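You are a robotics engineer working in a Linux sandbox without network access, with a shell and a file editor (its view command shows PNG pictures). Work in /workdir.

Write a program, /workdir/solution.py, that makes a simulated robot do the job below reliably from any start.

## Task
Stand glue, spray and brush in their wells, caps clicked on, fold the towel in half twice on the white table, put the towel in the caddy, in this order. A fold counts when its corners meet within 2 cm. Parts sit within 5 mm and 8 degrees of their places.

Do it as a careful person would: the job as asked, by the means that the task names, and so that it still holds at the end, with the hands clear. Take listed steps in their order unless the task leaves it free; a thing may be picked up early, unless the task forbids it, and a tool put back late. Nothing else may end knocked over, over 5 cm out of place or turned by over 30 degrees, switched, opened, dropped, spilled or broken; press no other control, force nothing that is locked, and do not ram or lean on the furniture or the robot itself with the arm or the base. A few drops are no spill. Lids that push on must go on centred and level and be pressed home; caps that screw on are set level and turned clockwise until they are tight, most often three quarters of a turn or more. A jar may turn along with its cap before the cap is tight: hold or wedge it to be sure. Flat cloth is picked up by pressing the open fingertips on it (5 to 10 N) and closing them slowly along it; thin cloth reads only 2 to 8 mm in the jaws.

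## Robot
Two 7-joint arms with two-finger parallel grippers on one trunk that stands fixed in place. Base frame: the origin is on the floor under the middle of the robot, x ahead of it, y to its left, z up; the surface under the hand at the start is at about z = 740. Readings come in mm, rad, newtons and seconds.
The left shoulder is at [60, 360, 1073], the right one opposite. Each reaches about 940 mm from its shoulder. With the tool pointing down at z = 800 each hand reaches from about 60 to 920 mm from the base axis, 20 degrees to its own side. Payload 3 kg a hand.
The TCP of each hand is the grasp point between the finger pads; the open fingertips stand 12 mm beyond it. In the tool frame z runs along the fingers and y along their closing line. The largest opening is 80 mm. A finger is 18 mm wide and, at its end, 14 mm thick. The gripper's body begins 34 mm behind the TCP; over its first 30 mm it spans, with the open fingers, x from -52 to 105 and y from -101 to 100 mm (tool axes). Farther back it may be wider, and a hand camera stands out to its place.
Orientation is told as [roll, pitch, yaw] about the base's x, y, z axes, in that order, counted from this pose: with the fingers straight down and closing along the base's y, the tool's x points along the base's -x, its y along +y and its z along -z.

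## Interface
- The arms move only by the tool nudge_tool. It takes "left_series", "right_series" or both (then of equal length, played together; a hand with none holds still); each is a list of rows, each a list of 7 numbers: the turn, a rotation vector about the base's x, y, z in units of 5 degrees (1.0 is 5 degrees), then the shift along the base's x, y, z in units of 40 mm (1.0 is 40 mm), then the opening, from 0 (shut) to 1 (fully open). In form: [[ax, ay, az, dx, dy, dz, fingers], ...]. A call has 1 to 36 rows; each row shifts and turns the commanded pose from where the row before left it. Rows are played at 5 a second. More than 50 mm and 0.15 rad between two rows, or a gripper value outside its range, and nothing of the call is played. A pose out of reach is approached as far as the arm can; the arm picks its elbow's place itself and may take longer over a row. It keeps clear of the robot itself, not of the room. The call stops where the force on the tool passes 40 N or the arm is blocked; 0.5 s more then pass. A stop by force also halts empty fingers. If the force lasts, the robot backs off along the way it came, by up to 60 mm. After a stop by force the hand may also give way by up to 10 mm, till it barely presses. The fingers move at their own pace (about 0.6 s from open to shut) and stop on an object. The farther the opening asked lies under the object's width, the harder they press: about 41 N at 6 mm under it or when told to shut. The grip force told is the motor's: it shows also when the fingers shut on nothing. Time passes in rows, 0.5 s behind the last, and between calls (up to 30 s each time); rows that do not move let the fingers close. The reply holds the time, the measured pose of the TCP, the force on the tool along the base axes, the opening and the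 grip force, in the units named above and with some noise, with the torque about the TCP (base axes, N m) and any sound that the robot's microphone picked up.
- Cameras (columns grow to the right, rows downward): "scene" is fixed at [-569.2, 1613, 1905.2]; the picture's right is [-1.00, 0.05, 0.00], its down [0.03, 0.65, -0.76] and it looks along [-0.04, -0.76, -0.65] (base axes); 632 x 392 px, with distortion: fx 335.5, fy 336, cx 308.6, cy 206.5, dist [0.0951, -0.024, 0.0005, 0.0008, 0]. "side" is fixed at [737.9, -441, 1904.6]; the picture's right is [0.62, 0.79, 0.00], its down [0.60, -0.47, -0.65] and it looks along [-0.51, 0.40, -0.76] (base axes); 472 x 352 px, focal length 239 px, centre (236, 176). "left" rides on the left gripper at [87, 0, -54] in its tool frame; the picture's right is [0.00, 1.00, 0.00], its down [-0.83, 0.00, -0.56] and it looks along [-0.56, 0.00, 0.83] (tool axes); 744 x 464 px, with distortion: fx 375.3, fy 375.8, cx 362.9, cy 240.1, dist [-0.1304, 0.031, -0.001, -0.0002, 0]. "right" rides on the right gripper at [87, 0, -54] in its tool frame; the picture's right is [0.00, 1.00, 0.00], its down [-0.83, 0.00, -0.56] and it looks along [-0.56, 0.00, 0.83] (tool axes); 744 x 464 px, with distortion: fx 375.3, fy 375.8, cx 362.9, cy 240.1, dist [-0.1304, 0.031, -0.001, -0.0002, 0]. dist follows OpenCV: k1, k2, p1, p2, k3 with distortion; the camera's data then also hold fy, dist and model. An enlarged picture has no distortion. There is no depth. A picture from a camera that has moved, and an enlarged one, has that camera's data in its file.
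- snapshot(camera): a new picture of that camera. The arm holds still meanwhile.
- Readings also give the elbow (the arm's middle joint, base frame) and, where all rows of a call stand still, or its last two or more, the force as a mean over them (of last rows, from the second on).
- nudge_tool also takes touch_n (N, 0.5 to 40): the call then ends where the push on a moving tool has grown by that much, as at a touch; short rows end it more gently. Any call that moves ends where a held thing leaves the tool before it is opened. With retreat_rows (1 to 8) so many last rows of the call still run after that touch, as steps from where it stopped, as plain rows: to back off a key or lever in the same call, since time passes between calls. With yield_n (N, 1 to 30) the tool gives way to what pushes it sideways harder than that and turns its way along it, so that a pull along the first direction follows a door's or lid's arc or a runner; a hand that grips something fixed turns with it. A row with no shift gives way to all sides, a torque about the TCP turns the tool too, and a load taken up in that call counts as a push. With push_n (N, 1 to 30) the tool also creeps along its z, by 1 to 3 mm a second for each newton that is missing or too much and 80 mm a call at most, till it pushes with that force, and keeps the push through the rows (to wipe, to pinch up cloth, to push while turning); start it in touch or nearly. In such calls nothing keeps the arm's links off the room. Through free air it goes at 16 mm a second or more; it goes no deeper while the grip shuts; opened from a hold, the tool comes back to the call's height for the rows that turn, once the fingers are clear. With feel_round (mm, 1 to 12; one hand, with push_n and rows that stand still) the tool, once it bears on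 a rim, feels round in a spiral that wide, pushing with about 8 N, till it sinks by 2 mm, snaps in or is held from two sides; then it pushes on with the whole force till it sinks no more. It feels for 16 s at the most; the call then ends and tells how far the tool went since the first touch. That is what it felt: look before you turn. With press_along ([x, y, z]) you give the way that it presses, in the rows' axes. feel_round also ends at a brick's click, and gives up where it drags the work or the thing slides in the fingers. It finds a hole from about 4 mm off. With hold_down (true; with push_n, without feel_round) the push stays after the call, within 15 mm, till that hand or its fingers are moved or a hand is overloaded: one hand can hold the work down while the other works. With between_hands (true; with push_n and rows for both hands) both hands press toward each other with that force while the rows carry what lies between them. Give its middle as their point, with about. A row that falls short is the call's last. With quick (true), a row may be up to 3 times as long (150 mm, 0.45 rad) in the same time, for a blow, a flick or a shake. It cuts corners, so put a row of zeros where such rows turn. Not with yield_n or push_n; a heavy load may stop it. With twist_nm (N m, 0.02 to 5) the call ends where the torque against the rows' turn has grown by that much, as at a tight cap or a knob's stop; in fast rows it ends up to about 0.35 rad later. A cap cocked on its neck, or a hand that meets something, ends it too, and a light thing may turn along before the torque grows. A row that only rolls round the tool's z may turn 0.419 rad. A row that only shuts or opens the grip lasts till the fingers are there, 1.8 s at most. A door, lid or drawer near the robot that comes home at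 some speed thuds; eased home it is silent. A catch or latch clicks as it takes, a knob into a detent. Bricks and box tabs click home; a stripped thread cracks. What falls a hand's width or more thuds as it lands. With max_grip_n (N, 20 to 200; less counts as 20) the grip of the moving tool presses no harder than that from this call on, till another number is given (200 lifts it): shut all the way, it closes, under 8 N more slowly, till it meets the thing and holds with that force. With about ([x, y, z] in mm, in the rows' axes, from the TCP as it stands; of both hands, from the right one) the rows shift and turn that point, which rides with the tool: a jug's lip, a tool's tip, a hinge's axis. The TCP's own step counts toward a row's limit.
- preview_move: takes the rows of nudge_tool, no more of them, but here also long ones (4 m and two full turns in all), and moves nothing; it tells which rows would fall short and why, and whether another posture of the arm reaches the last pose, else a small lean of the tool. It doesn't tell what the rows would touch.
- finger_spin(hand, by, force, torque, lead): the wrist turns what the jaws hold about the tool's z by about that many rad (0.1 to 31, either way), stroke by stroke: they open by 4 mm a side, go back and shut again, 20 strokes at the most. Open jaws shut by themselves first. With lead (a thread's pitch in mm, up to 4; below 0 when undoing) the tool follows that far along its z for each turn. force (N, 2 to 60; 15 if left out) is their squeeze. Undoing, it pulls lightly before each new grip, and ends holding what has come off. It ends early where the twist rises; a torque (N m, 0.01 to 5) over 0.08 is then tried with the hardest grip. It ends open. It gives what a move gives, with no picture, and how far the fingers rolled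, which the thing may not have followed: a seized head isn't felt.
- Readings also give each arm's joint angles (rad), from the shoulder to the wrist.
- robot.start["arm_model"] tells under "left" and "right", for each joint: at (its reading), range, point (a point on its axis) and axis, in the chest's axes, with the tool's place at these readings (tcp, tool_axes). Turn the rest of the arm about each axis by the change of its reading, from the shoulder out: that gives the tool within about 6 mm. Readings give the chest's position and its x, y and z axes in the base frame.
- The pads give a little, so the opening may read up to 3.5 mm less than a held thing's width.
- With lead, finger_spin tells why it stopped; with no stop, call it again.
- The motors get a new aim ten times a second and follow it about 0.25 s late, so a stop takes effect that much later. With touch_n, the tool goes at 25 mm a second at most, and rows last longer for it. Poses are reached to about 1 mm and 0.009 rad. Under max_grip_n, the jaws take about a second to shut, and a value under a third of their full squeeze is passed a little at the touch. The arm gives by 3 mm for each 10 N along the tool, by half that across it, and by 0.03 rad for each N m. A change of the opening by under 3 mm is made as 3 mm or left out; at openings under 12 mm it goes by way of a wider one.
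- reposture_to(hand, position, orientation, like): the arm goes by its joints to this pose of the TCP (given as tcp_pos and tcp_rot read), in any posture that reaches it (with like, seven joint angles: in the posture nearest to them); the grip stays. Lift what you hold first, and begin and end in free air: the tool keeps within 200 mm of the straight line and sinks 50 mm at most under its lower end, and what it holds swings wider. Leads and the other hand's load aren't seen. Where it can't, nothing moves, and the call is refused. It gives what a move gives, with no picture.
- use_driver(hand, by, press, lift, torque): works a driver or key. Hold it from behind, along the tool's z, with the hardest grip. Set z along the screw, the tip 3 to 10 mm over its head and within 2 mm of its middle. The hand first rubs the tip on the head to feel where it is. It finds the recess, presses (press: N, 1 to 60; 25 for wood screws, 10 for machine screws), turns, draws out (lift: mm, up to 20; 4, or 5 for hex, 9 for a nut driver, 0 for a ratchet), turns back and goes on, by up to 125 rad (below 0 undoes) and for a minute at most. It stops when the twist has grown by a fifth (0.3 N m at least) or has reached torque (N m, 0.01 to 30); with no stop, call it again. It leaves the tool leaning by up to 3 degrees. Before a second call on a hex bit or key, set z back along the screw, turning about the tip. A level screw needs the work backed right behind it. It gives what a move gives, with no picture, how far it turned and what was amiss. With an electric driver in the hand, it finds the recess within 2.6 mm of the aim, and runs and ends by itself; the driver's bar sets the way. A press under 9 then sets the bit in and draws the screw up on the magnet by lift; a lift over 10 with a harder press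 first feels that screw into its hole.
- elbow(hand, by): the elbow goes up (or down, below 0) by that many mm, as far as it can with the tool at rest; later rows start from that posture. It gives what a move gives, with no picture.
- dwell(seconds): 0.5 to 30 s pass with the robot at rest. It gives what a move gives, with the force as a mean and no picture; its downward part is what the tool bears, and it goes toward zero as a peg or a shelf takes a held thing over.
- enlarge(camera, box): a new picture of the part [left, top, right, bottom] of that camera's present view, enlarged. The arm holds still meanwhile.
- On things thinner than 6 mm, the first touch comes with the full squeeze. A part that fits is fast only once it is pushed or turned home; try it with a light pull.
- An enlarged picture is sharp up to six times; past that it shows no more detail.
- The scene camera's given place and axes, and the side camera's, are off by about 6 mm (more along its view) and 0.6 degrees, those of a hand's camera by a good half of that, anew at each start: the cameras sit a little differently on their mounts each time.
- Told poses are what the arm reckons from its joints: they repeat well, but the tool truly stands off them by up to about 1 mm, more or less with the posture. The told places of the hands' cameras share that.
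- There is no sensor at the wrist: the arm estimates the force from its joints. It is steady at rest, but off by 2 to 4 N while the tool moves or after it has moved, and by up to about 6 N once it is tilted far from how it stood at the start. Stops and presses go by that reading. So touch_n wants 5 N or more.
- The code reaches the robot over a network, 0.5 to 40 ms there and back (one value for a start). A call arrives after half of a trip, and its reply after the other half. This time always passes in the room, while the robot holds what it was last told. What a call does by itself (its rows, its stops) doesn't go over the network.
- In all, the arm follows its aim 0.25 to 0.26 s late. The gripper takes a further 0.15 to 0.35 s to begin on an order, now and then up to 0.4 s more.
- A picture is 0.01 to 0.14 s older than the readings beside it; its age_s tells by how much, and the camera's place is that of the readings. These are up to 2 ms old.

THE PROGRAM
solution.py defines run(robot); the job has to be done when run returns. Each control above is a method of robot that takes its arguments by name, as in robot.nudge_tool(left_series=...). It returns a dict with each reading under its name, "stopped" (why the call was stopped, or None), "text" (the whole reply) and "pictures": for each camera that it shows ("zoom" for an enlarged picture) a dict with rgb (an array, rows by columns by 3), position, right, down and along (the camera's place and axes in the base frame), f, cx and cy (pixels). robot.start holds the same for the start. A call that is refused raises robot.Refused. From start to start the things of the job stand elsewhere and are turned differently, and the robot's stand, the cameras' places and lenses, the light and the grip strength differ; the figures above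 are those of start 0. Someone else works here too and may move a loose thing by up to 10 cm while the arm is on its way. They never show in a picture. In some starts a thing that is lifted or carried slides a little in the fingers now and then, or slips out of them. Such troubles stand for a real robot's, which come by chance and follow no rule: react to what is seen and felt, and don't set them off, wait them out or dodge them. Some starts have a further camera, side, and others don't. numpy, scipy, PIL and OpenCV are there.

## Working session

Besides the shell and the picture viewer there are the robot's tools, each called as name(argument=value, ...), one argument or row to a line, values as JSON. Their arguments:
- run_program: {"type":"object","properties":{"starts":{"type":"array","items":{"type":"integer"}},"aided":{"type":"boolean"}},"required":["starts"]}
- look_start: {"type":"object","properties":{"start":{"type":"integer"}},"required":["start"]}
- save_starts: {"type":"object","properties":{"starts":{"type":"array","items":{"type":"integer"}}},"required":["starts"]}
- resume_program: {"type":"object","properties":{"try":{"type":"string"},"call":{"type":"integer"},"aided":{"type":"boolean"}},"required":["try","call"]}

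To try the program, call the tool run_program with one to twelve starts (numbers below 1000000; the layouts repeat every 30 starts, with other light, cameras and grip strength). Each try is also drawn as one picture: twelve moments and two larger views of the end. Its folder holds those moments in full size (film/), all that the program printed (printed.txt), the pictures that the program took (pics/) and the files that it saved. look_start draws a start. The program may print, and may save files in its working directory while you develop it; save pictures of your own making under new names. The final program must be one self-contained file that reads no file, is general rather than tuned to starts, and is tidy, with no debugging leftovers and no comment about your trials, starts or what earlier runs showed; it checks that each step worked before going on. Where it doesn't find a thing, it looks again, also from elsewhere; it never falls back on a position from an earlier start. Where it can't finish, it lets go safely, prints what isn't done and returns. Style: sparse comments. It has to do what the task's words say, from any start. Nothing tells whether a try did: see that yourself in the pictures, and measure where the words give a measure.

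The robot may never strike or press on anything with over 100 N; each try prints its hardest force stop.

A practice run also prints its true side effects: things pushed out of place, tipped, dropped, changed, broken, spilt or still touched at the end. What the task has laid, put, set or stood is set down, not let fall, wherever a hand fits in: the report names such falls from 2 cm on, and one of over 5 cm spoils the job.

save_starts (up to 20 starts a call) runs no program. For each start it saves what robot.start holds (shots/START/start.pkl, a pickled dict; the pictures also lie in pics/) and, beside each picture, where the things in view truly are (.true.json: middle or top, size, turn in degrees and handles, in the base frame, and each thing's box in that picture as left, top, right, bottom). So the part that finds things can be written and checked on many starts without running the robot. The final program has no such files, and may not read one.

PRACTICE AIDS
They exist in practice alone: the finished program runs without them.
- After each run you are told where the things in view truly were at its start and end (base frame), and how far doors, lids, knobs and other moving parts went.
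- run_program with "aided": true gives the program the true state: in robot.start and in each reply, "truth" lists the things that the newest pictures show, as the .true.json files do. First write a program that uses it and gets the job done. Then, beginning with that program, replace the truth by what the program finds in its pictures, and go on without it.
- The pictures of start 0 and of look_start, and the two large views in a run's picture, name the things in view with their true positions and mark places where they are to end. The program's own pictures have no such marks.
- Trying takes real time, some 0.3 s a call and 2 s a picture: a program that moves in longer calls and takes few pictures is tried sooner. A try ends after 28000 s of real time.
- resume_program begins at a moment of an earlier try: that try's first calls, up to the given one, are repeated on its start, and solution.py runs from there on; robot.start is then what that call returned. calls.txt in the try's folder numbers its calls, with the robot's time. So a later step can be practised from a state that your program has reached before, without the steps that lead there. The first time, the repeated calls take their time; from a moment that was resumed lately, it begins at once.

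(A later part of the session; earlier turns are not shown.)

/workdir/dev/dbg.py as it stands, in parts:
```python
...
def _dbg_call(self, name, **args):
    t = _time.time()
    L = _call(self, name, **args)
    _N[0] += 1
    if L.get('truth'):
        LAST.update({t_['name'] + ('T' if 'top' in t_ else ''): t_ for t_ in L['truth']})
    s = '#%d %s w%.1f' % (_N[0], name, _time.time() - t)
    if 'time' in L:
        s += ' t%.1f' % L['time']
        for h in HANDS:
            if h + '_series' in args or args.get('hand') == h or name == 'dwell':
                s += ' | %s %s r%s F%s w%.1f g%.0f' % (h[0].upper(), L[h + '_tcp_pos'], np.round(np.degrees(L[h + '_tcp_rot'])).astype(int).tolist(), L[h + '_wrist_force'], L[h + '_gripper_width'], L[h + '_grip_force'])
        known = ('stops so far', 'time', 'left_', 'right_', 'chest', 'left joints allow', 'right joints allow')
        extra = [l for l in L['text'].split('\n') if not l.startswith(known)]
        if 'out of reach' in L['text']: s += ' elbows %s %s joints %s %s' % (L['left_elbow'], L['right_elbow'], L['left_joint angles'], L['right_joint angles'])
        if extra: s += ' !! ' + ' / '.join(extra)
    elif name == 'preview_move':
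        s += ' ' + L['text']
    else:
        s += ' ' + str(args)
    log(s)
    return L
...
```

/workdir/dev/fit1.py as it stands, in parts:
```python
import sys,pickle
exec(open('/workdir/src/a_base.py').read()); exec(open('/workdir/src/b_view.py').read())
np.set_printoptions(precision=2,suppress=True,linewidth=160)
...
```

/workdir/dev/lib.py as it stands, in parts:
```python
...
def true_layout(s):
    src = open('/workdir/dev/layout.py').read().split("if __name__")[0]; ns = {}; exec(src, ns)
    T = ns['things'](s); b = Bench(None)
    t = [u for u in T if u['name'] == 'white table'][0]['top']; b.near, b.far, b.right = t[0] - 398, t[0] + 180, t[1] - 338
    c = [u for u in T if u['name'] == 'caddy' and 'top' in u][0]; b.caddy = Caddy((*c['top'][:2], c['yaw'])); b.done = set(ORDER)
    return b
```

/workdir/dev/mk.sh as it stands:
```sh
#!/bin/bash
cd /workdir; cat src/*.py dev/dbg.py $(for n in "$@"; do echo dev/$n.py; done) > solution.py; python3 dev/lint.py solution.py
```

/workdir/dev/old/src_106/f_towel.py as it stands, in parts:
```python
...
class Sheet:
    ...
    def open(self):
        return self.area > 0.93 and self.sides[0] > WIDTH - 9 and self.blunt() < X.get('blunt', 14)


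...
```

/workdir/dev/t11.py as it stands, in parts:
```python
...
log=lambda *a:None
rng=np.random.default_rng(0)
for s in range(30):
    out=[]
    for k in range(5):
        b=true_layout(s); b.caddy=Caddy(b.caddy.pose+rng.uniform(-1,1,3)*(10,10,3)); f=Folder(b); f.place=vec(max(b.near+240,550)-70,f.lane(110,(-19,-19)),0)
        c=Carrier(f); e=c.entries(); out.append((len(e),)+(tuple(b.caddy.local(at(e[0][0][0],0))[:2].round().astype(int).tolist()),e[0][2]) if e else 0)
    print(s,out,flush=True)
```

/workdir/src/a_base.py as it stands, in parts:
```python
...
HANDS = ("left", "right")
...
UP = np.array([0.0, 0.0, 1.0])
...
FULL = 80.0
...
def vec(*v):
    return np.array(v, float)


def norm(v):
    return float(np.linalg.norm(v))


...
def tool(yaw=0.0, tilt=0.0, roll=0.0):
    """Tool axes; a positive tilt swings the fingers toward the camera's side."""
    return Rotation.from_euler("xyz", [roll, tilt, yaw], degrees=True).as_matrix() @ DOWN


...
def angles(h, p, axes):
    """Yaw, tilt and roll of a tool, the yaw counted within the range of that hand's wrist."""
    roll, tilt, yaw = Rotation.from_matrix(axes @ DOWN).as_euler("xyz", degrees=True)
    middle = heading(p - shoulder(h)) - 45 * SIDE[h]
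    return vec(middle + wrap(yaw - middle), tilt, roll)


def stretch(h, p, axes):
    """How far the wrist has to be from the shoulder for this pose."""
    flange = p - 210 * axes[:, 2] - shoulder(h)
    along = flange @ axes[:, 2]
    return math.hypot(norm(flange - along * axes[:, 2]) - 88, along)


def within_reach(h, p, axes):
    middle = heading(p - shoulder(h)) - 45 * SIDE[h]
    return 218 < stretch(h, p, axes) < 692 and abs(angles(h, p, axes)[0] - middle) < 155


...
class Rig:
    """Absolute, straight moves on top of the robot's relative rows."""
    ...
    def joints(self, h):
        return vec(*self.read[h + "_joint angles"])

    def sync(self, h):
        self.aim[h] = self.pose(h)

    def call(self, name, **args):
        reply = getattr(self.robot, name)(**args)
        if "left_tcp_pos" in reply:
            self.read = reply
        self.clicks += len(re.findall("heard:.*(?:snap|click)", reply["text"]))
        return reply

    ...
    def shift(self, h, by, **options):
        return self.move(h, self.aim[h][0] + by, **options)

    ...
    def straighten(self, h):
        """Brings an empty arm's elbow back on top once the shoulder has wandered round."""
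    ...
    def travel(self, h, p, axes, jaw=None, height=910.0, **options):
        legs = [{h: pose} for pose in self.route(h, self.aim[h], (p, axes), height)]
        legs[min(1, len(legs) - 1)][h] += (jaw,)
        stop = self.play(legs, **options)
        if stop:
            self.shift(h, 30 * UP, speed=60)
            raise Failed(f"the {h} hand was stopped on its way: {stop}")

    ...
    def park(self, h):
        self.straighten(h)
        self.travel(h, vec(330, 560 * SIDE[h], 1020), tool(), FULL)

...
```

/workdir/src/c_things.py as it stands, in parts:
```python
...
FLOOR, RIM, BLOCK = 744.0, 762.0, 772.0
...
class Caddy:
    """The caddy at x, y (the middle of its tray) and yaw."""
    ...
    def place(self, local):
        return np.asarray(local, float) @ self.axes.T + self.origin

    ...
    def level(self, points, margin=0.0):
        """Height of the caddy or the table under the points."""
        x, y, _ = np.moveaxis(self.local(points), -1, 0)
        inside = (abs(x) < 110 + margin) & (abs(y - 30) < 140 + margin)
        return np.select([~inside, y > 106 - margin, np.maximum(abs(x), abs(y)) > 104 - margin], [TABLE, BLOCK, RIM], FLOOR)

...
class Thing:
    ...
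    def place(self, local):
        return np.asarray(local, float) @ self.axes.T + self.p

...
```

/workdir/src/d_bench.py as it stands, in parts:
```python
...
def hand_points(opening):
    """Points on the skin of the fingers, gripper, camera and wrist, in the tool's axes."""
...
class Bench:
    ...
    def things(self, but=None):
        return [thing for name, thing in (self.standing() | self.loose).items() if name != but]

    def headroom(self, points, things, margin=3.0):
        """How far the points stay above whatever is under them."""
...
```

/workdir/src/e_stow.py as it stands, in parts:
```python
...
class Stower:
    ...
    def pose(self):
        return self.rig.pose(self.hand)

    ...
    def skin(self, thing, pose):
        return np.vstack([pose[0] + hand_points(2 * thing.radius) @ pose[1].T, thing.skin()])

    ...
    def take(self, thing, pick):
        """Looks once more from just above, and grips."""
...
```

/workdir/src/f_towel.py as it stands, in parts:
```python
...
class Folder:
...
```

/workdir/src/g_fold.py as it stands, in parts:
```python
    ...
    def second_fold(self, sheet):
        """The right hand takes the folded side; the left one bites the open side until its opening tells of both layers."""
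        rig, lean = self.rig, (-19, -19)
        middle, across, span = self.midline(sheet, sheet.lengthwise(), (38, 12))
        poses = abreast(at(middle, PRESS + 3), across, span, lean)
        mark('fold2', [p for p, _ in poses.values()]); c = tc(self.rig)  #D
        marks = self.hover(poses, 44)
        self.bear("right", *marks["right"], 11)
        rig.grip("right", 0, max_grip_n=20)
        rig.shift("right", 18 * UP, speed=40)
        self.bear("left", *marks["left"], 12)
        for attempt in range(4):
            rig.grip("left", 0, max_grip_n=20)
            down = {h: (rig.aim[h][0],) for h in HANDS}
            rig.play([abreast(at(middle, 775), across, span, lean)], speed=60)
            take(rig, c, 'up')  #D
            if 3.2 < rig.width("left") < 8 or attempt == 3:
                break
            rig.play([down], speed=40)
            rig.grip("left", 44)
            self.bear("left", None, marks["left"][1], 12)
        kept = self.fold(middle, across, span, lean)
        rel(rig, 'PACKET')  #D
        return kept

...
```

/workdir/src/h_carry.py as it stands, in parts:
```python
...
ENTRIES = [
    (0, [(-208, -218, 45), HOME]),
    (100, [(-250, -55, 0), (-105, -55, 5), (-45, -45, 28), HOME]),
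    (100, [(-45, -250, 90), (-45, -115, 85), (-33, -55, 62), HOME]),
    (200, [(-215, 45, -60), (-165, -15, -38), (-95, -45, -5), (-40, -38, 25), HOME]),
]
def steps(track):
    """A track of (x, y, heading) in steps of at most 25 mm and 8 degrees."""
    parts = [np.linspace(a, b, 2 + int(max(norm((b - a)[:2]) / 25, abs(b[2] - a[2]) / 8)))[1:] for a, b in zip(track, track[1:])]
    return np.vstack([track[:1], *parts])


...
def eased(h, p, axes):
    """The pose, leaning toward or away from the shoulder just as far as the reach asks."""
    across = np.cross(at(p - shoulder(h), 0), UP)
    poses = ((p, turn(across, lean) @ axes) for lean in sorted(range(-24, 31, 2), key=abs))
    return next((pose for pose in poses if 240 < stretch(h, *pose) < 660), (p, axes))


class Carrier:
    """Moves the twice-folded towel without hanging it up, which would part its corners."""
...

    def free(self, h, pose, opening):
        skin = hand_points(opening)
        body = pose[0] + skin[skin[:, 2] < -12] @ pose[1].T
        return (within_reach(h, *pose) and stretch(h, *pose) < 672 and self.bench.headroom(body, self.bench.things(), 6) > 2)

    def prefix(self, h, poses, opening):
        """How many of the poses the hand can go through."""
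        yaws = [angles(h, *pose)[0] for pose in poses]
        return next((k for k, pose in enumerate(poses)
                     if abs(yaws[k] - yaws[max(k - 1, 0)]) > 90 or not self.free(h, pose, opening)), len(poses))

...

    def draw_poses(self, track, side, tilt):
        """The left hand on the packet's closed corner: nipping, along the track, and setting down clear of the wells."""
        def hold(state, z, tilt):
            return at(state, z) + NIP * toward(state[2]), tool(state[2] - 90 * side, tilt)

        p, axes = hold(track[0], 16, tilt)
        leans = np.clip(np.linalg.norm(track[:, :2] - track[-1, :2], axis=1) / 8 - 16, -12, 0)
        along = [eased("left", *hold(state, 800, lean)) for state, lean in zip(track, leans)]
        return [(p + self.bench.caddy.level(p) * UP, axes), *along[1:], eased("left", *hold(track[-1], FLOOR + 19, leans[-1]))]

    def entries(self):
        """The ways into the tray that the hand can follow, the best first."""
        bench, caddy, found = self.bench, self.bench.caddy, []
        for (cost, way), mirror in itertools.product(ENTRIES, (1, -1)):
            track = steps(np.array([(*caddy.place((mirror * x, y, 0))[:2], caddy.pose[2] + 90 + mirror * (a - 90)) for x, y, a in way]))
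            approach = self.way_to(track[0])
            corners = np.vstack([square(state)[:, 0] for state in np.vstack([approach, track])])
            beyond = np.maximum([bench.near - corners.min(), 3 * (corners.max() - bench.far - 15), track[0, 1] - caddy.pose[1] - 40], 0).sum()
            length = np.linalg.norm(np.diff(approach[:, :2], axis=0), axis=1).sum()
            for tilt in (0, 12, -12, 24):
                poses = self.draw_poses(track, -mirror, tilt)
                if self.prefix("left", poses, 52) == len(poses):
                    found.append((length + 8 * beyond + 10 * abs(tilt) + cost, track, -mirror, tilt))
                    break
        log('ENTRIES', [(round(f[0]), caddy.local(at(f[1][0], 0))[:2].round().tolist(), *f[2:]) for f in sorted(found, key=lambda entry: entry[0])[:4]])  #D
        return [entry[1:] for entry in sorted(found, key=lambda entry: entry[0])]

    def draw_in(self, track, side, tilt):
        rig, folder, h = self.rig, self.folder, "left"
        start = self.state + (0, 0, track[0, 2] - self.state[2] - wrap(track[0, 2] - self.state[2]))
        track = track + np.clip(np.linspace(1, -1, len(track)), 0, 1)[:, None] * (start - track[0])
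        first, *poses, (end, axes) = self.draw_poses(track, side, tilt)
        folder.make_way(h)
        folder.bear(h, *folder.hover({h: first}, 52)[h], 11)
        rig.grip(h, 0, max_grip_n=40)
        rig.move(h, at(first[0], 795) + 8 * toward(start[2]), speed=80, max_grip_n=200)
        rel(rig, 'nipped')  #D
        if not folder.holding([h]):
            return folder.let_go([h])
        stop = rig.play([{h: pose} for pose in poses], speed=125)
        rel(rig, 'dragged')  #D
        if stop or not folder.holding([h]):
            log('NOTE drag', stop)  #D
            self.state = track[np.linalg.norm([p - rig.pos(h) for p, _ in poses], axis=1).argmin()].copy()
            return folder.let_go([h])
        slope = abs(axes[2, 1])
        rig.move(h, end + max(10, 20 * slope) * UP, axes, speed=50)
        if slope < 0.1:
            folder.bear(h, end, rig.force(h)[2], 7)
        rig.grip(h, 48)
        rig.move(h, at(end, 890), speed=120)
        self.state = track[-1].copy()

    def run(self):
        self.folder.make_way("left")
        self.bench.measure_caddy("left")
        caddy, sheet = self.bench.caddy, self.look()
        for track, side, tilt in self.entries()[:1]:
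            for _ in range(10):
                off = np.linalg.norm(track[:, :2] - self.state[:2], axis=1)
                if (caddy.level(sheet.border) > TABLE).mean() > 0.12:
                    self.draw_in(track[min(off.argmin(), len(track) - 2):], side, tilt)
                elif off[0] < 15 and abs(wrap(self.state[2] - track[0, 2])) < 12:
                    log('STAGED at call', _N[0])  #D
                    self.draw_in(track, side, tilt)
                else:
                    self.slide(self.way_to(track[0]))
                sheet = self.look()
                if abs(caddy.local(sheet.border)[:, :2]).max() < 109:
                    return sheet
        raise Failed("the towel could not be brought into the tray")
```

```bash
cd /workdir && sed -i 's/    (100, \[(-45, -250, 90)/    (300, [(-45, -250, 90)/' src/h_carry.py && cat > dev/t12.py <<'E'
exec(open('/workdir/dev/lib.py').read())
exec(open('/workdir/src/e_stow.py').read()); exec(open('/workdir/src/f_towel.py').read()+open('/workdir/src/g_fold.py').read()); exec(open('/workdir/src/h_carry.py').read())
for s,d in ((8,(0,0,0)),(8,(10,-10,0)),(13,(-10,0,0)),(13,(-10,10,-3)),(18,(10,-10,0))):
    b=true_layout(s); b.caddy=caddy=Caddy(b.caddy.pose+d); f=Folder(b); c=Carrier(f); print(s,d)
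    for (cost, way), mirror in itertools.product(ENTRIES[:3], (1, -1)):
        track = steps(np.array([(*caddy.place((mirror * x, y, 0))[:2], caddy.pose[2] + 90 + mirror * (a - 90)) for x, y, a in way]))
        poses=c.draw_poses(track,-mirror,0); skin=hand_points(52); skin=skin[skin[:,2]<-12]
        print('  ',way[0],mirror,c.prefix('left',poses,52),len(poses),[(int(stretch('left',*p)),int(b.headroom(p[0]+skin@p[1].T,b.things(),6)),int(angles('left',*p)[0]),int(within_reach('left',*p))) for p in (poses[0],poses[1],poses[-5],poses[-3],poses[-2],poses[-1])])
E
python3 dev/t12.py
```

```text
8 (0, 0, 0)
   (-208, -218, 45) 1 14 14 [(574, 16, -224, 1), (565, 60, -224, 1), (606, 67, -224, 1), (635, 55, -224, 1), (642, 57, -224, 1), (646, 20, -224, 1)]
   (-208, -218, 45) -1 0 14 [(786, 16, 46, 0), (758, 60, 45, 0), (568, 67, 46, 1), (519, 55, 45, 1), (496, 57, 46, 1), (502, 20, 46, 1)]
   (-250, -55, 0) 1 0 14 [(491, 16, 91, 0), (500, 60, 91, 0), (637, 59, -241, 0), (643, 55, -229, 0), (642, 57, -224, 1), (646, 20, -224, 1)]
   (-250, -55, 0) -1 0 14 [(747, 16, 91, 0), (659, 49, 88, 0), (554, 59, 62, 1), (514, 55, 51, 1), (496, 57, 46, 1), (502, 20, 46, 1)]
   (-45, -250, 90) 1 10 14 [(645, 16, -178, 1), (625, 60, -179, 1), (608, 58, -207, 1), (634, -7, -218, 1), (642, 57, -224, 1), (646, 20, -224, 1)]
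   (-45, -250, 90) -1 0 14 [(711, 16, 0, 0), (658, 55, 2, 1), (540, 58, 29, 1), (508, 5, 40, 1), (496, 57, 46, 1), (502, 20, 46, 1)]
8 (10, -10, 0)
   (-208, -218, 45) 1 14 14 [(588, 16, -224, 1), (580, 60, -224, 1), (619, 67, -224, 1), (649, 55, -224, 1), (656, 57, -224, 1), (659, 20, -224, 1)]
   (-208, -218, 45) -1 0 14 [(800, 16, 45, 0), (772, 60, 46, 0), (582, 67, 45, 1), (532, 55, 46, 1), (509, 57, 46, 1), (516, 20, 46, 1)]
   (-250, -55, 0) 1 0 14 [(505, 16, 91, 0), (514, 60, 91, 0), (651, 59, -241, 0), (656, 55, -229, 0), (656, 57, -224, 1), (659, 20, -224, 1)]
   (-250, -55, 0) -1 0 14 [(760, 16, 91, 0), (659, 41, 87, 0), (568, 59, 63, 1), (528, 55, 51, 1), (509, 57, 46, 1), (516, 20, 46, 1)]
   (-45, -250, 90) 1 10 14 [(659, 16, -178, 1), (639, 60, -179, 1), (621, 58, -207, 1), (647, -7, -218, 1), (656, 57, -224, 1), (659, 20, -224, 1)]
   (-45, -250, 90) -1 0 14 [(725, 16, 1, 0), (654, 50, 2, 1), (553, 58, 29, 1), (522, 5, 40, 1), (509, 57, 46, 1), (516, 20, 46, 1)]
13 (-10, 0, 0)
   (-208, -218, 45) 1 0 14 [(205, 16, -245, 0), (243, 53, -246, 1), (289, 67, -246, 0), (333, 55, 114, 0), (349, 57, 114, 0), (357, 20, 114, 0)]
   (-208, -218, 45) -1 13 14 [(445, 16, 24, 1), (415, 60, 24, 1), (248, 67, 23, 1), (240, 69, 22, 1), (244, 11, 23, 1), (243, -24, 23, 1)]
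   (-250, -55, 0) 1 0 14 [(153, 16, 69, 0), (146, 60, 69, 0), (318, 59, 97, 0), (340, 55, 108, 0), (349, 57, 114, 0), (357, 20, 114, 0)]
   (-250, -55, 0) -1 13 14 [(437, 16, 69, 1), (405, 60, 68, 1), (241, 61, 40, 1), (240, 67, 28, 1), (244, 11, 23, 1), (243, -24, 23, 1)]
   (-45, -250, 90) 1 9 14 [(281, 16, -201, 1), (258, 60, -201, 1), (305, 58, -229, 0), (338, -7, -240, 0), (349, 57, 114, 0), (357, 20, 114, 0)]
   (-45, -250, 90) -1 13 14 [(357, 16, -21, 1), (337, 60, -20, 1), (243, 62, 6, 1), (242, 10, 17, 1), (244, 11, 23, 1), (243, -24, 23, 1)]
13 (-10, 10, -3)
   (-208, -218, 45) 1 0 14 [(188, 16, -248, 0), (241, 50, -249, 1), (284, 67, 111, 0), (330, 55, 110, 0), (347, 57, 111, 0), (355, 20, 111, 0)]
   (-208, -218, 45) -1 13 14 [(433, 16, 21, 1), (404, 60, 21, 1), (243, 67, 21, 1), (244, 43, 20, 1), (243, 9, 20, 1), (241, -26, 20, 1)]
   (-250, -55, 0) 1 0 14 [(145, 16, 66, 0), (137, 60, 66, 0), (312, 59, 94, 0), (336, 55, 105, 0), (347, 57, 111, 0), (355, 20, 111, 0)]
   (-250, -55, 0) -1 13 14 [(431, 16, 66, 1), (398, 60, 65, 1), (241, 64, 37, 1), (243, 67, 25, 1), (243, 9, 20, 1), (241, -26, 20, 1)]
   (-45, -250, 90) 1 8 14 [(266, 16, -204, 1), (244, 60, -204, 1), (302, 58, -232, 0), (335, -7, 116, 0), (347, 57, 111, 0), (355, 20, 111, 0)]
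   (-45, -250, 90) -1 13 14 [(344, 16, -24, 1), (324, 60, -23, 1), (240, 62, 3, 1), (240, 9, 14, 1), (243, 9, 20, 1), (241, -26, 20, 1)]
18 (10, -10, 0)
   (-208, -218, 45) 1 0 14 [(755, 16, -149, 0), (658, 40, -148, 1), (572, 67, -149, 1), (543, 55, -149, 1), (524, 57, -149, 1), (530, 20, -149, 1)]
   (-208, -218, 45) -1 0 14 [(697, 16, -240, 0), (655, 55, -240, 0), (584, 67, -240, 0), (578, 55, -240, 0), (569, 57, -240, 0), (573, 20, -240, 0)]
   (-250, -55, 0) 1 14 14 [(671, 16, -195, 1), (654, 60, -194, 1), (582, 59, -167, 1), (545, 55, -155, 1), (524, 57, -149, 1), (530, 20, -149, 1)]
   (-250, -55, 0) -1 12 14 [(598, 16, -195, 1), (591, 60, -195, 1), (606, 59, -223, 1), (583, 55, -234, 1), (569, 57, -240, 0), (573, 20, -240, 0)]
   (-45, -250, 90) 1 0 14 [(730, 16, -104, 0), (658, 52, -106, 1), (543, 58, -133, 1), (530, -7, -144, 1), (524, 57, -149, 1), (530, 20, -149, 1)]
   (-45, -250, 90) -1 0 14 [(712, 16, 74, 0), (658, 55, 75, 1), (563, 58, 102, 0), (568, 5, -245, 0), (569, 57, -240, 0), (573, 20, -240, 0)]
```

```bash
cd /workdir && python3 - <<'E'
def sub(f,a,b,n=1):
    s=open(f).read(); assert s.count(a)>=1,(f,a); open(f,'w').write(s.replace(a,b) if n==0 else s.replace(a,b,n))
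H='src/h_carry.py'
sub(H,'def draw_poses(self, track, side, tilt):','def draw_poses(self, track, yaw, tilt, lean):')
sub(H,'tool(state[2] - 90 * side, tilt)','tool(state[2] + yaw, tilt)')
sub(H,'''        leans = np.clip(np.linalg.norm(track[:, :2] - track[-1, :2], axis=1) / 8 - 16, -12, 0)
        along = [eased("left", *hold(state, 800, lean)) for state, lean in zip(track, leans)]
        return [(p + self.bench.caddy.level(p) * UP, axes), *along[1:], eased("left", *hold(track[-1], FLOOR + 19, leans[-1]))]
''','''        along = [eased("left", *hold(state, 800, lean * np.clip(1.8 - norm((state - track[-1])[:2]) / 90, 0, 1))) for state in track[1:]]
        return [(p + self.bench.caddy.level(p) * UP, axes), *along, eased("left", *hold(track[-1], FLOOR + 18 - lean / 12, lean))]
''')
sub(H,'''            for tilt in (0, 12, -12, 24):
                poses = self.draw_poses(track, -mirror, tilt)
                if self.prefix("left", poses, 52) == len(poses):
                    found.append((length + 8 * beyond + 10 * abs(tilt) + cost, track, -mirror, tilt))
                    break
''','''            for tilt, askew, lean in itertools.product((0, 12, -12, 24), (0, 12, -12), (-12, 0)):
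                grip = (90 * mirror + askew, tilt, lean)
                poses = self.draw_poses(track, *grip)
                if self.prefix("left", poses, 52) == len(poses):
                    found.append((length + 8 * beyond + 10 * abs(tilt) + 5 * abs(askew) + cost, track, grip))
                    break
''')
sub(H,'def draw_in(self, track, side, tilt):','def draw_in(self, track, grip):')
sub(H,'self.draw_poses(track, side, tilt)','self.draw_poses(track, *grip)')
sub(H,'for track, side, tilt in self.entries()[:1]:','for track, grip in self.entries()[:1]:')
sub(H,':], side, tilt)',':], grip)')
sub(H,'self.draw_in(track, side, tilt)','self.draw_in(track, grip)')
sub(H,'if 240 < stretch(h, *pose) < 660','if 230 < stretch(h, *pose) < 660')
E
sed -i 's/out.append((len(e),)+(tuple(b.caddy.local(at(e\[0\]\[0\]\[0\],0))\[:2\].round().astype(int).tolist()),e\[0\]\[2\])/out.append((len(e),)+(tuple(b.caddy.local(at(e[0][0][0],0))[:2].round().astype(int).tolist()),e[0][1])/; s/for k in range(5)/for k in range(4)/' dev/t11.py; time python3 dev/t11.py
```

```text
0 [(3, (208, -218), (-90, 0, -12)), (3, (208, -218), (-90, 0, -12)), (3, (208, -218), (-90, 0, -12)), (2, (208, -218), (-90, 0, -12))]
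1 [(6, (-250, -55), (90, 0, -12)), (6, (-250, -55), (90, 0, -12)), (6, (-250, -55), (90, 0, -12)), (6, (-250, -55), (90, 0, -12))]
2 [(7, (215, 45), (-90, 0, -12)), (7, (215, 45), (-90, 0, -12)), (7, (215, 45), (-90, 0, -12)), (7, (215, 45), (-90, 0, -12))]
3 [(3, (208, -218), (-90, 0, -12)), (3, (208, -218), (-90, 0, -12)), (3, (208, -218), (-90, 0, -12)), (3, (208, -218), (-90, 0, -12))]
4 [(5, (250, -55), (-90, 0, -12)), (7, (215, 45), (-90, 0, -12)), (6, (250, -55), (-90, 0, -12)), (7, (215, 45), (-90, 0, -12))]
5 [(6, (-250, -55), (90, 0, -12)), (6, (-250, -55), (90, 0, -12)), (6, (-250, -55), (90, 0, -12)), (6, (-215, 45), (90, 0, -12))]
6 [(4, (-250, -55), (90, 0, -12)), (4, (-250, -55), (90, 0, -12)), (4, (-250, -55), (90, 0, -12)), (4, (-250, -55), (90, 0, -12))]
7 [(7, (-250, -55), (90, 0, -12)), (7, (-215, 45), (90, 0, -12)), (7, (-215, 45), (90, 0, -12)), (7, (-215, 45), (90, 0, -12))]
8 [(1, (-208, -218), (90, 0, -12)), 0, 0, (1, (-208, -218), (90, 0, -12))]
9 [(4, (-250, -55), (90, 0, -12)), (4, (-250, -55), (90, 0, -12)), (4, (-250, -55), (90, 0, -12)), (4, (-250, -55), (90, 0, -12))]
10 [(7, (-215, 45), (90, 0, -12)), (7, (-215, 45), (90, 0, -12)), (7, (-215, 45), (90, 0, -12)), (7, (-215, 45), (90, 0, -12))]
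11 [(3, (208, -218), (-90, 0, -12)), (3, (208, -218), (-90, 0, -12)), (3, (208, -218), (-90, 0, -12)), (3, (208, -218), (-90, 0, -12))]
12 [(7, (215, 45), (-90, 0, -12)), (7, (215, 45), (-90, 0, -12)), (6, (215, 45), (-90, 0, -12)), (7, (215, 45), (-90, 0, -12))]
13 [(3, (208, -218), (-90, 0, -12)), (3, (208, -218), (-90, 0, -12)), (3, (208, -218), (-90, 0, -12)), (3, (208, -218), (-90, 0, -12))]
14 [(2, (-250, -55), (90, 0, -12)), (2, (-250, -55), (90, 0, -12)), (2, (-250, -55), (90, 0, -12)), (2, (-250, -55), (90, 0, -12))]
15 [(3, (-208, -218), (90, 0, -12)), (3, (-208, -218), (90, 0, -12)), (3, (-208, -218), (90, 0, -12)), (3, (-208, -218), (90, 0, -12))]
16 [(2, (208, -218), (-90, 0, -12)), (2, (208, -218), (-90, 0, -12)), (3, (208, -218), (-90, 0, -12)), (3, (208, -218), (-90, 0, -12))]
17 [(5, (-215, 45), (78, 12, -12)), (5, (-215, 45), (90, 12, -12)), (5, (-215, 45), (90, 12, -12)), (5, (-215, 45), (90, 24, -12))]
18 [(3, (-250, -55), (90, 0, -12)), (3, (-250, -55), (90, 0, -12)), (3, (-250, -55), (90, 0, -12)), (3, (-250, -55), (90, 0, -12))]
19 [(7, (-215, 45), (90, 0, -12)), (7, (-215, 45), (90, 0, -12)), (6, (-215, 45), (90, 0, -12)), (7, (-215, 45), (90, 0, -12))]
20 [(4, (-215, 45), (90, 0, -12)), (4, (-215, 45), (90, 0, -12)), (4, (-215, 45), (90, 0, -12)), (5, (-215, 45), (90, 0, -12))]
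21 [(7, (215, 45), (-90, 0, -12)), (6, (215, 45), (-90, 0, -12)), (7, (215, 45), (-90, 0, -12)), (6, (215, 45), (-90, 0, -12))]
22 [(2, (-250, -55), (90, 0, -12)), (2, (-250, -55), (90, 0, -12)), (2, (-250, -55), (90, 0, -12)), (4, (-250, -55), (90, 0, -12))]
23 [(6, (-250, -55), (90, 0, -12)), (6, (-250, -55), (90, 0, -12)), (6, (-250, -55), (90, 0, -12)), (6, (-250, -55), (90, 0, -12))]
24 [(3, (208, -218), (-90, 0, -12)), (3, (208, -218), (-90, 0, -12)), (3, (208, -218), (-90, 0, -12)), (3, (208, -218), (-90, 0, -12))]
25 [(7, (215, 45), (-90, 0, -12)), (7, (250, -55), (-90, 0, -12)), (7, (250, -55), (-90, 0, -12)), (7, (215, 45), (-90, 0, -12))]
26 [(7, (250, -55), (-90, 0, -12)), (7, (250, -55), (-90, 0, -12)), (7, (250, -55), (-90, 0, -12)), (7, (250, -55), (-90, 0, -12))]
27 [(5, (-215, 45), (90, 0, -12)), (5, (-215, 45), (90, 0, -12)), (5, (-215, 45), (90, 0, -12)), (5, (-215, 45), (90, 0, -12))]
28 [(5, (-215, 45), (90, 0, -12)), (5, (-215, 45), (90, 0, -12)), (5, (-215, 45), (90, 0, -12)), (5, (-215, 45), (90, 0, -12))]
29 [(7, (-215, 45), (90, 0, -12)), (7, (-215, 45), (90, 0, -12)), (7, (-215, 45), (90, 0, -12)), (7, (-215, 45), (90, 0, -12))]
real	3m5.045s
user	2m48.538s
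sys	0m5.111s
```

```bash
cd /workdir && python3 - <<'E'
def sub(f,a,b,n=1):
    s=open(f).read(); assert s.count(a)>=1,(f,a); open(f,'w').write(s.replace(a,b) if n==0 else s.replace(a,b,n))
A='src/a_base.py'; H='src/h_carry.py'; G='src/g_fold.py'
sub(A,'def within_reach(h, p, axes):','def within_reach(h, p, axes, wrist=155):')
sub(A,'- middle) < 155','- middle) < wrist')
sub(H,'''    def free(self, h, pose, opening):''','''    def free(self, h, pose, opening, wrist):''')
sub(H,'''        return (within_reach(h, *pose) and stretch(h, *pose) < 672 and self.bench.headroom(body, self.bench.things(), 6) > 2)''','''        return within_reach(h, *pose, wrist) and stretch(h, *pose) < 672 and self.bench.headroom(body, self.bench.things(), 6) > 2''')
sub(H,'def prefix(self, h, poses, opening):','def prefix(self, h, poses, opening, wrist=155):')
sub(H,'self.free(h, pose, opening))','self.free(h, pose, opening, wrist))')
sub(H,'self.prefix("left", poses, 52) ==','self.prefix("left", poses, 52, 163) ==')
sub(G,'''        rig.shift("right", 18 * UP, speed=40)
''','''        rig.shift("right", 18 * UP, speed=40)
        take(rig, c, 'right')  #D
''')
sub(G,'''            down = {h: (rig.aim[h][0],) for h in HANDS}
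''','''            take(rig, c, 'left')  #D
            down = {h: (rig.aim[h][0],) for h in HANDS}
''')
sub(G,'''            take(rig, c, 'up')  #D
''','''            take(rig, c, 'up'); rig.call('snapshot', camera='left')  #D
''')
sub('dev/dbg.py',"L[h + '_gripper_width'], L[h + '_grip_force'])\n        known","L[h + '_gripper_width'], L[h + '_grip_force'])\n                if abs(L[h + '_joint angles'][2]) > 0.9: s += ' J%s E%d' % (np.round(L[h + '_joint angles'][:3], 1).tolist(), L[h + '_elbow'][1])\n        known")
E
sed -i 's/for s in range(30):/for s in (8,8,8,13,18):/' dev/t11.py; python3 dev/t11.py
cat > dev/e58.py <<'E'

def run(robot):
    g = Rig(robot)
    g.travel('left', vec(430, 280, 1000), tool(-90), FULL)
    for h, p, axes, like in (('right', vec(485, 0, 1000), tool(90, 22), [2.8, -0.836, -1.627, 1.689, -0.942, 1.829, -0.246]),
                             ('right', vec(640, -387, 890), tool(90, -16), [2.009, -1.026, -2.103, 2.012, -0.864, 0.778, -1.194]),
                             ('left', vec(620, 0, 890), tool(-90), [2.8, -1.6, -1.648, 1.487, -1.71, 1.478, -0.367])):
        g.travel(h, p, axes, FULL)
        try: g.call('reposture_to', hand=h, position=g.read[h + '_tcp_pos'], orientation=g.read[h + '_tcp_rot'], like=like)
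        except robot.Refused as e: log('REFUSED', e)
        g.sync(h); log(g.joints(h), g.read['text'][-300:]); g.straighten(h); log(g.joints(h), g.read[h + '_elbow'])
    for h in HANDS: g.park(h)
E
bash dev/mk.sh d2 e58
```

```text
8 [(1, (-208, -218), (90, 0, -12)), (1, (-208, -218), (90, 0, -12)), (1, (-208, -218), (90, 0, -12)), (1, (-208, -218), (90, 0, -12))]
8 [(1, (-208, -218), (90, 0, -12)), (1, (-208, -218), (90, 0, -12)), (1, (-208, -218), (90, 0, -12)), (1, (-208, -218), (90, 0, -12))]
8 [(1, (-208, -218), (90, 0, -12)), (1, (-208, -218), (90, 0, -12)), (1, (-208, -218), (90, 0, -12)), (1, (-208, -218), (90, 0, -12))]
13 [(3, (208, -218), (-90, 0, -12)), (3, (208, -218), (-90, 0, -12)), (3, (208, -218), (-90, 0, -12)), (3, (208, -218), (-90, 0, -12))]
18 [(3, (-250, -55), (90, 0, -12)), (3, (-250, -55), (90, 0, -12)), (3, (-250, -55), (90, 0, -12)), (3, (-250, -55), (90, 0, -12))]
NO ATTR held setter 970
```

run_program(
  starts=[11],
  aided=true,
)

```text
start 11: the program ran to its end; ended at 48 s after 15 calls; force stops 0; side effects: none; picture: runs/112_start11/film.png
truly, at the start (base frame, mm): glue stick middle [541.0, 218.0, 786.0], turned -14.0 degrees; bed spray middle [423.0, 247.0, 792.0], turned -14.0 degrees; nozzle brush middle [452.0, 118.0, 752.0], turned 76.0 degrees; spray cap middle [527.0, 160.0, 760.0], turned -14.0 degrees; towel middle [515.0, -121.0, 764.0], its own corners [[472.0, -137.0, 741.0], [511.0, -221.0, 761.0], [498.0, -126.0, 786.0], [546.0, -33.0, 741.0]], 22% lying open; white table top [696.0, -133.0, 740.0], turned -90.0 degrees; caddy top [468.0, 179.0, 744.0], turned -14.0 degrees; caddy middle [475.0, 208.0, 756.0], turned -14.0 degrees; winder leaflet middle [985.0, -243.0, 873.0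], turned -90.0 degrees
truly, at the end (base frame, mm): glue stick middle [541.0, 218.0, 786.0], turned -14.0 degrees; bed spray middle [423.0, 247.0, 792.0], turned -14.0 degrees; nozzle brush middle [452.0, 118.0, 752.0], turned 76.0 degrees; spray cap middle [527.0, 160.0, 760.0], turned -14.0 degrees; towel middle [515.0, -121.0, 764.0], its own corners [[472.0, -137.0, 741.0], [511.0, -221.0, 761.0], [498.0, -126.0, 786.0], [546.0, -33.0, 741.0]], 22% lying open; white table top [696.0, -133.0, 740.0], turned -90.0 degrees; caddy top [468.0, 179.0, 744.0], turned -14.0 degrees; folded teal t-shirt middle [511.0, -591.0, 771.0], turned -89.0 degrees; folded teal t-shirt middle [520.0, -587.0, 750.0], turned -91.0 degrees; caddy middle [475.0, 208.0, 756.0], turned -14.0 degrees
```

```bash
cd /workdir && cut -c1-400 runs/112_start11/log.txt
```

```text
#1 nudge_tool w1.7 t3.0 | L [429.4, 280.3, 1000.7] r[0, 0, -90] F[1.9, -2.1, 1.6] w80.0 g0
#2 nudge_tool w1.6 t5.9 | R [485.1, -1.2, 999.5] r[0, 22, 90] F[2.1, -0.3, -0.3] w80.0 g0
#3 reposture_to w3.4 t10.4 | R [484.9, -1.0, 999.2] r[0, 22, 90] F[2.4, 0.7, -1.6] w80.0 g0 J[2.8, -0.9, -1.7] E-365
[ 2.801 -0.871 -1.686  1.826 -0.984  1.693 -0.206] ight_moment: [-0.08, -0.01, -0.05]
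right_gripper_width: 80.0
right_grip_force: 0.1
right_joint angles: [2.801, -0.871, -1.686, 1.826, -0.984, 1.693, -0.206]
right_elbow: [320.9, -365.9, 1268.9]
chest position: [-0.0, 0.1, 1073.2]
chest axes: [[1.0, 0.0001, 0.0], [-0.0001, 1.0, 0.0], [0.0, 0.0, 1.0]]
#4 nudge_tool w0.5 t11.1 | R [485.0, -1.3, 999.4] r[0, 22, 90] F[2.1, 0.9, -1.5] w80.0 g0 J[2.8, -0.9, -1.7] E-365
#5 reposture_to w3.7 t14.7 | R [485.0, -1.2, 999.7] r[0, 22, 90] F[2.4, 0.3, -1.2] w80.0 g0
NOTE straightened right [ 1.   0.3 -0.3  1.9 -0.2  1.3 -0.7]
[ 1.033  0.258 -0.265  1.904 -0.218  1.265 -0.705] [159.2, -236.0, 1358.1]
#6 nudge_tool w2.1 t17.6 | R [640.3, -387.5, 889.2] r[0, -16, 90] F[0.4, 0.6, -0.3] w80.0 g0
#7 reposture_to w2.6 t21.3 | R [640.7, -386.7, 889.3] r[0, -16, 90] F[0.1, 0.6, 0.6] w80.0 g0 J[1.9, -0.9, -1.9] E-589
[ 1.901 -0.92  -1.916  2.033 -0.75   0.918 -1.213] t_moment: [-0.1, -0.06, 0.03]
right_gripper_width: 80.0
right_grip_force: 0.0
right_joint angles: [1.901, -0.92, -1.916, 2.033, -0.75, 0.918, -1.213]
right_elbow: [219.9, -589.0, 1241.9]
chest position: [-0.0, 0.2, 1073.2]
chest axes: [[1.0, 0.0001, 0.0], [-0.0001, 1.0, -0.0001], [0.0, 0.0001, 1.0]]
#8 nudge_tool w0.6 t22.3 | R [640.5, -388.2, 960.3] r[0, -16, 90] F[0.9, 1.0, -1.0] w80.0 g0 J[1.8, -0.9, -1.8] E-582
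#9 reposture_to w2.9 t26.6 | R [640.9, -388.3, 960.4] r[0, -16, 90] F[0.8, 0.3, 0.6] w80.0 g0
NOTE straightened right [-0.3  0.3  0.2  2.   0.3  0.9 -1.9]
[-0.293  0.255  0.19   2.042  0.286  0.904 -1.861] [216.0, -391.1, 1357.8]
#10 nudge_tool w1.8 t29.1 | L [619.8, 0.1, 889.8] r[0, 0, -90] F[2.0, -1.9, 2.0] w80.0 g0
#11 reposture_to w3.3 t35.0 | L [619.3, -0.1, 889.3] r[0, 0, -90] F[1.5, -1.8, 3.5] w80.0 g0 J[2.7, -1.5, -1.6] E415
[ 2.717 -1.494 -1.581  1.649 -1.497  1.562 -0.349] 0.9, 0.0]
right_moment: [-0.29, 0.04, -0.01]
right_gripper_width: 80.0
right_grip_force: 0.1
right_joint angles: [-0.293, 0.255, 0.188, 2.042, 0.286, 0.904, -1.861]
right_elbow: [216.0, -391.1, 1357.8]
chest position: [0.1, 0.1, 1073.2]
chest axes: [[1.0, 0.0, 0.0], [0.0, 1.0, 0.0], [0.0, 0.0, 1.0]]
#12 nudge_tool w1.0 t35.9 | L [619.4, 0.1, 960.6] r[0, 0, -90] F[0.7, -2.4, 0.5] w80.0 g0 J[2.7, -1.4, -1.5] E411
#13 reposture_to w3.8 t41.5 | L [619.0, -0.2, 960.4] r[0, 0, -90] F[0.1, -1.3, 0.8] w80.0 g0
NOTE straightened left [ 0.6  0.5 -0.   1.7  0.   1.  -1. ]
[ 0.576  0.463 -0.003  1.716  0.002  0.963 -1.   ] [240.1, 243.0, 1319.0]
#14 nudge_tool w2.4 t45.2 | L [329.2, 559.0, 1020.5] r[0, 0, 0] F[1.2, -2.8, 0.3] w80.0 g0
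#15 nudge_tool w1.6 t48.1 | R [328.6, -559.6, 1020.2] r[0, 0, 0] F[0.3, 2.2, -0.4] w80.0 g0
```

```bash
cd /workdir && bash dev/mk.sh d2 full
```

```text
NO ATTR held setter 970
```

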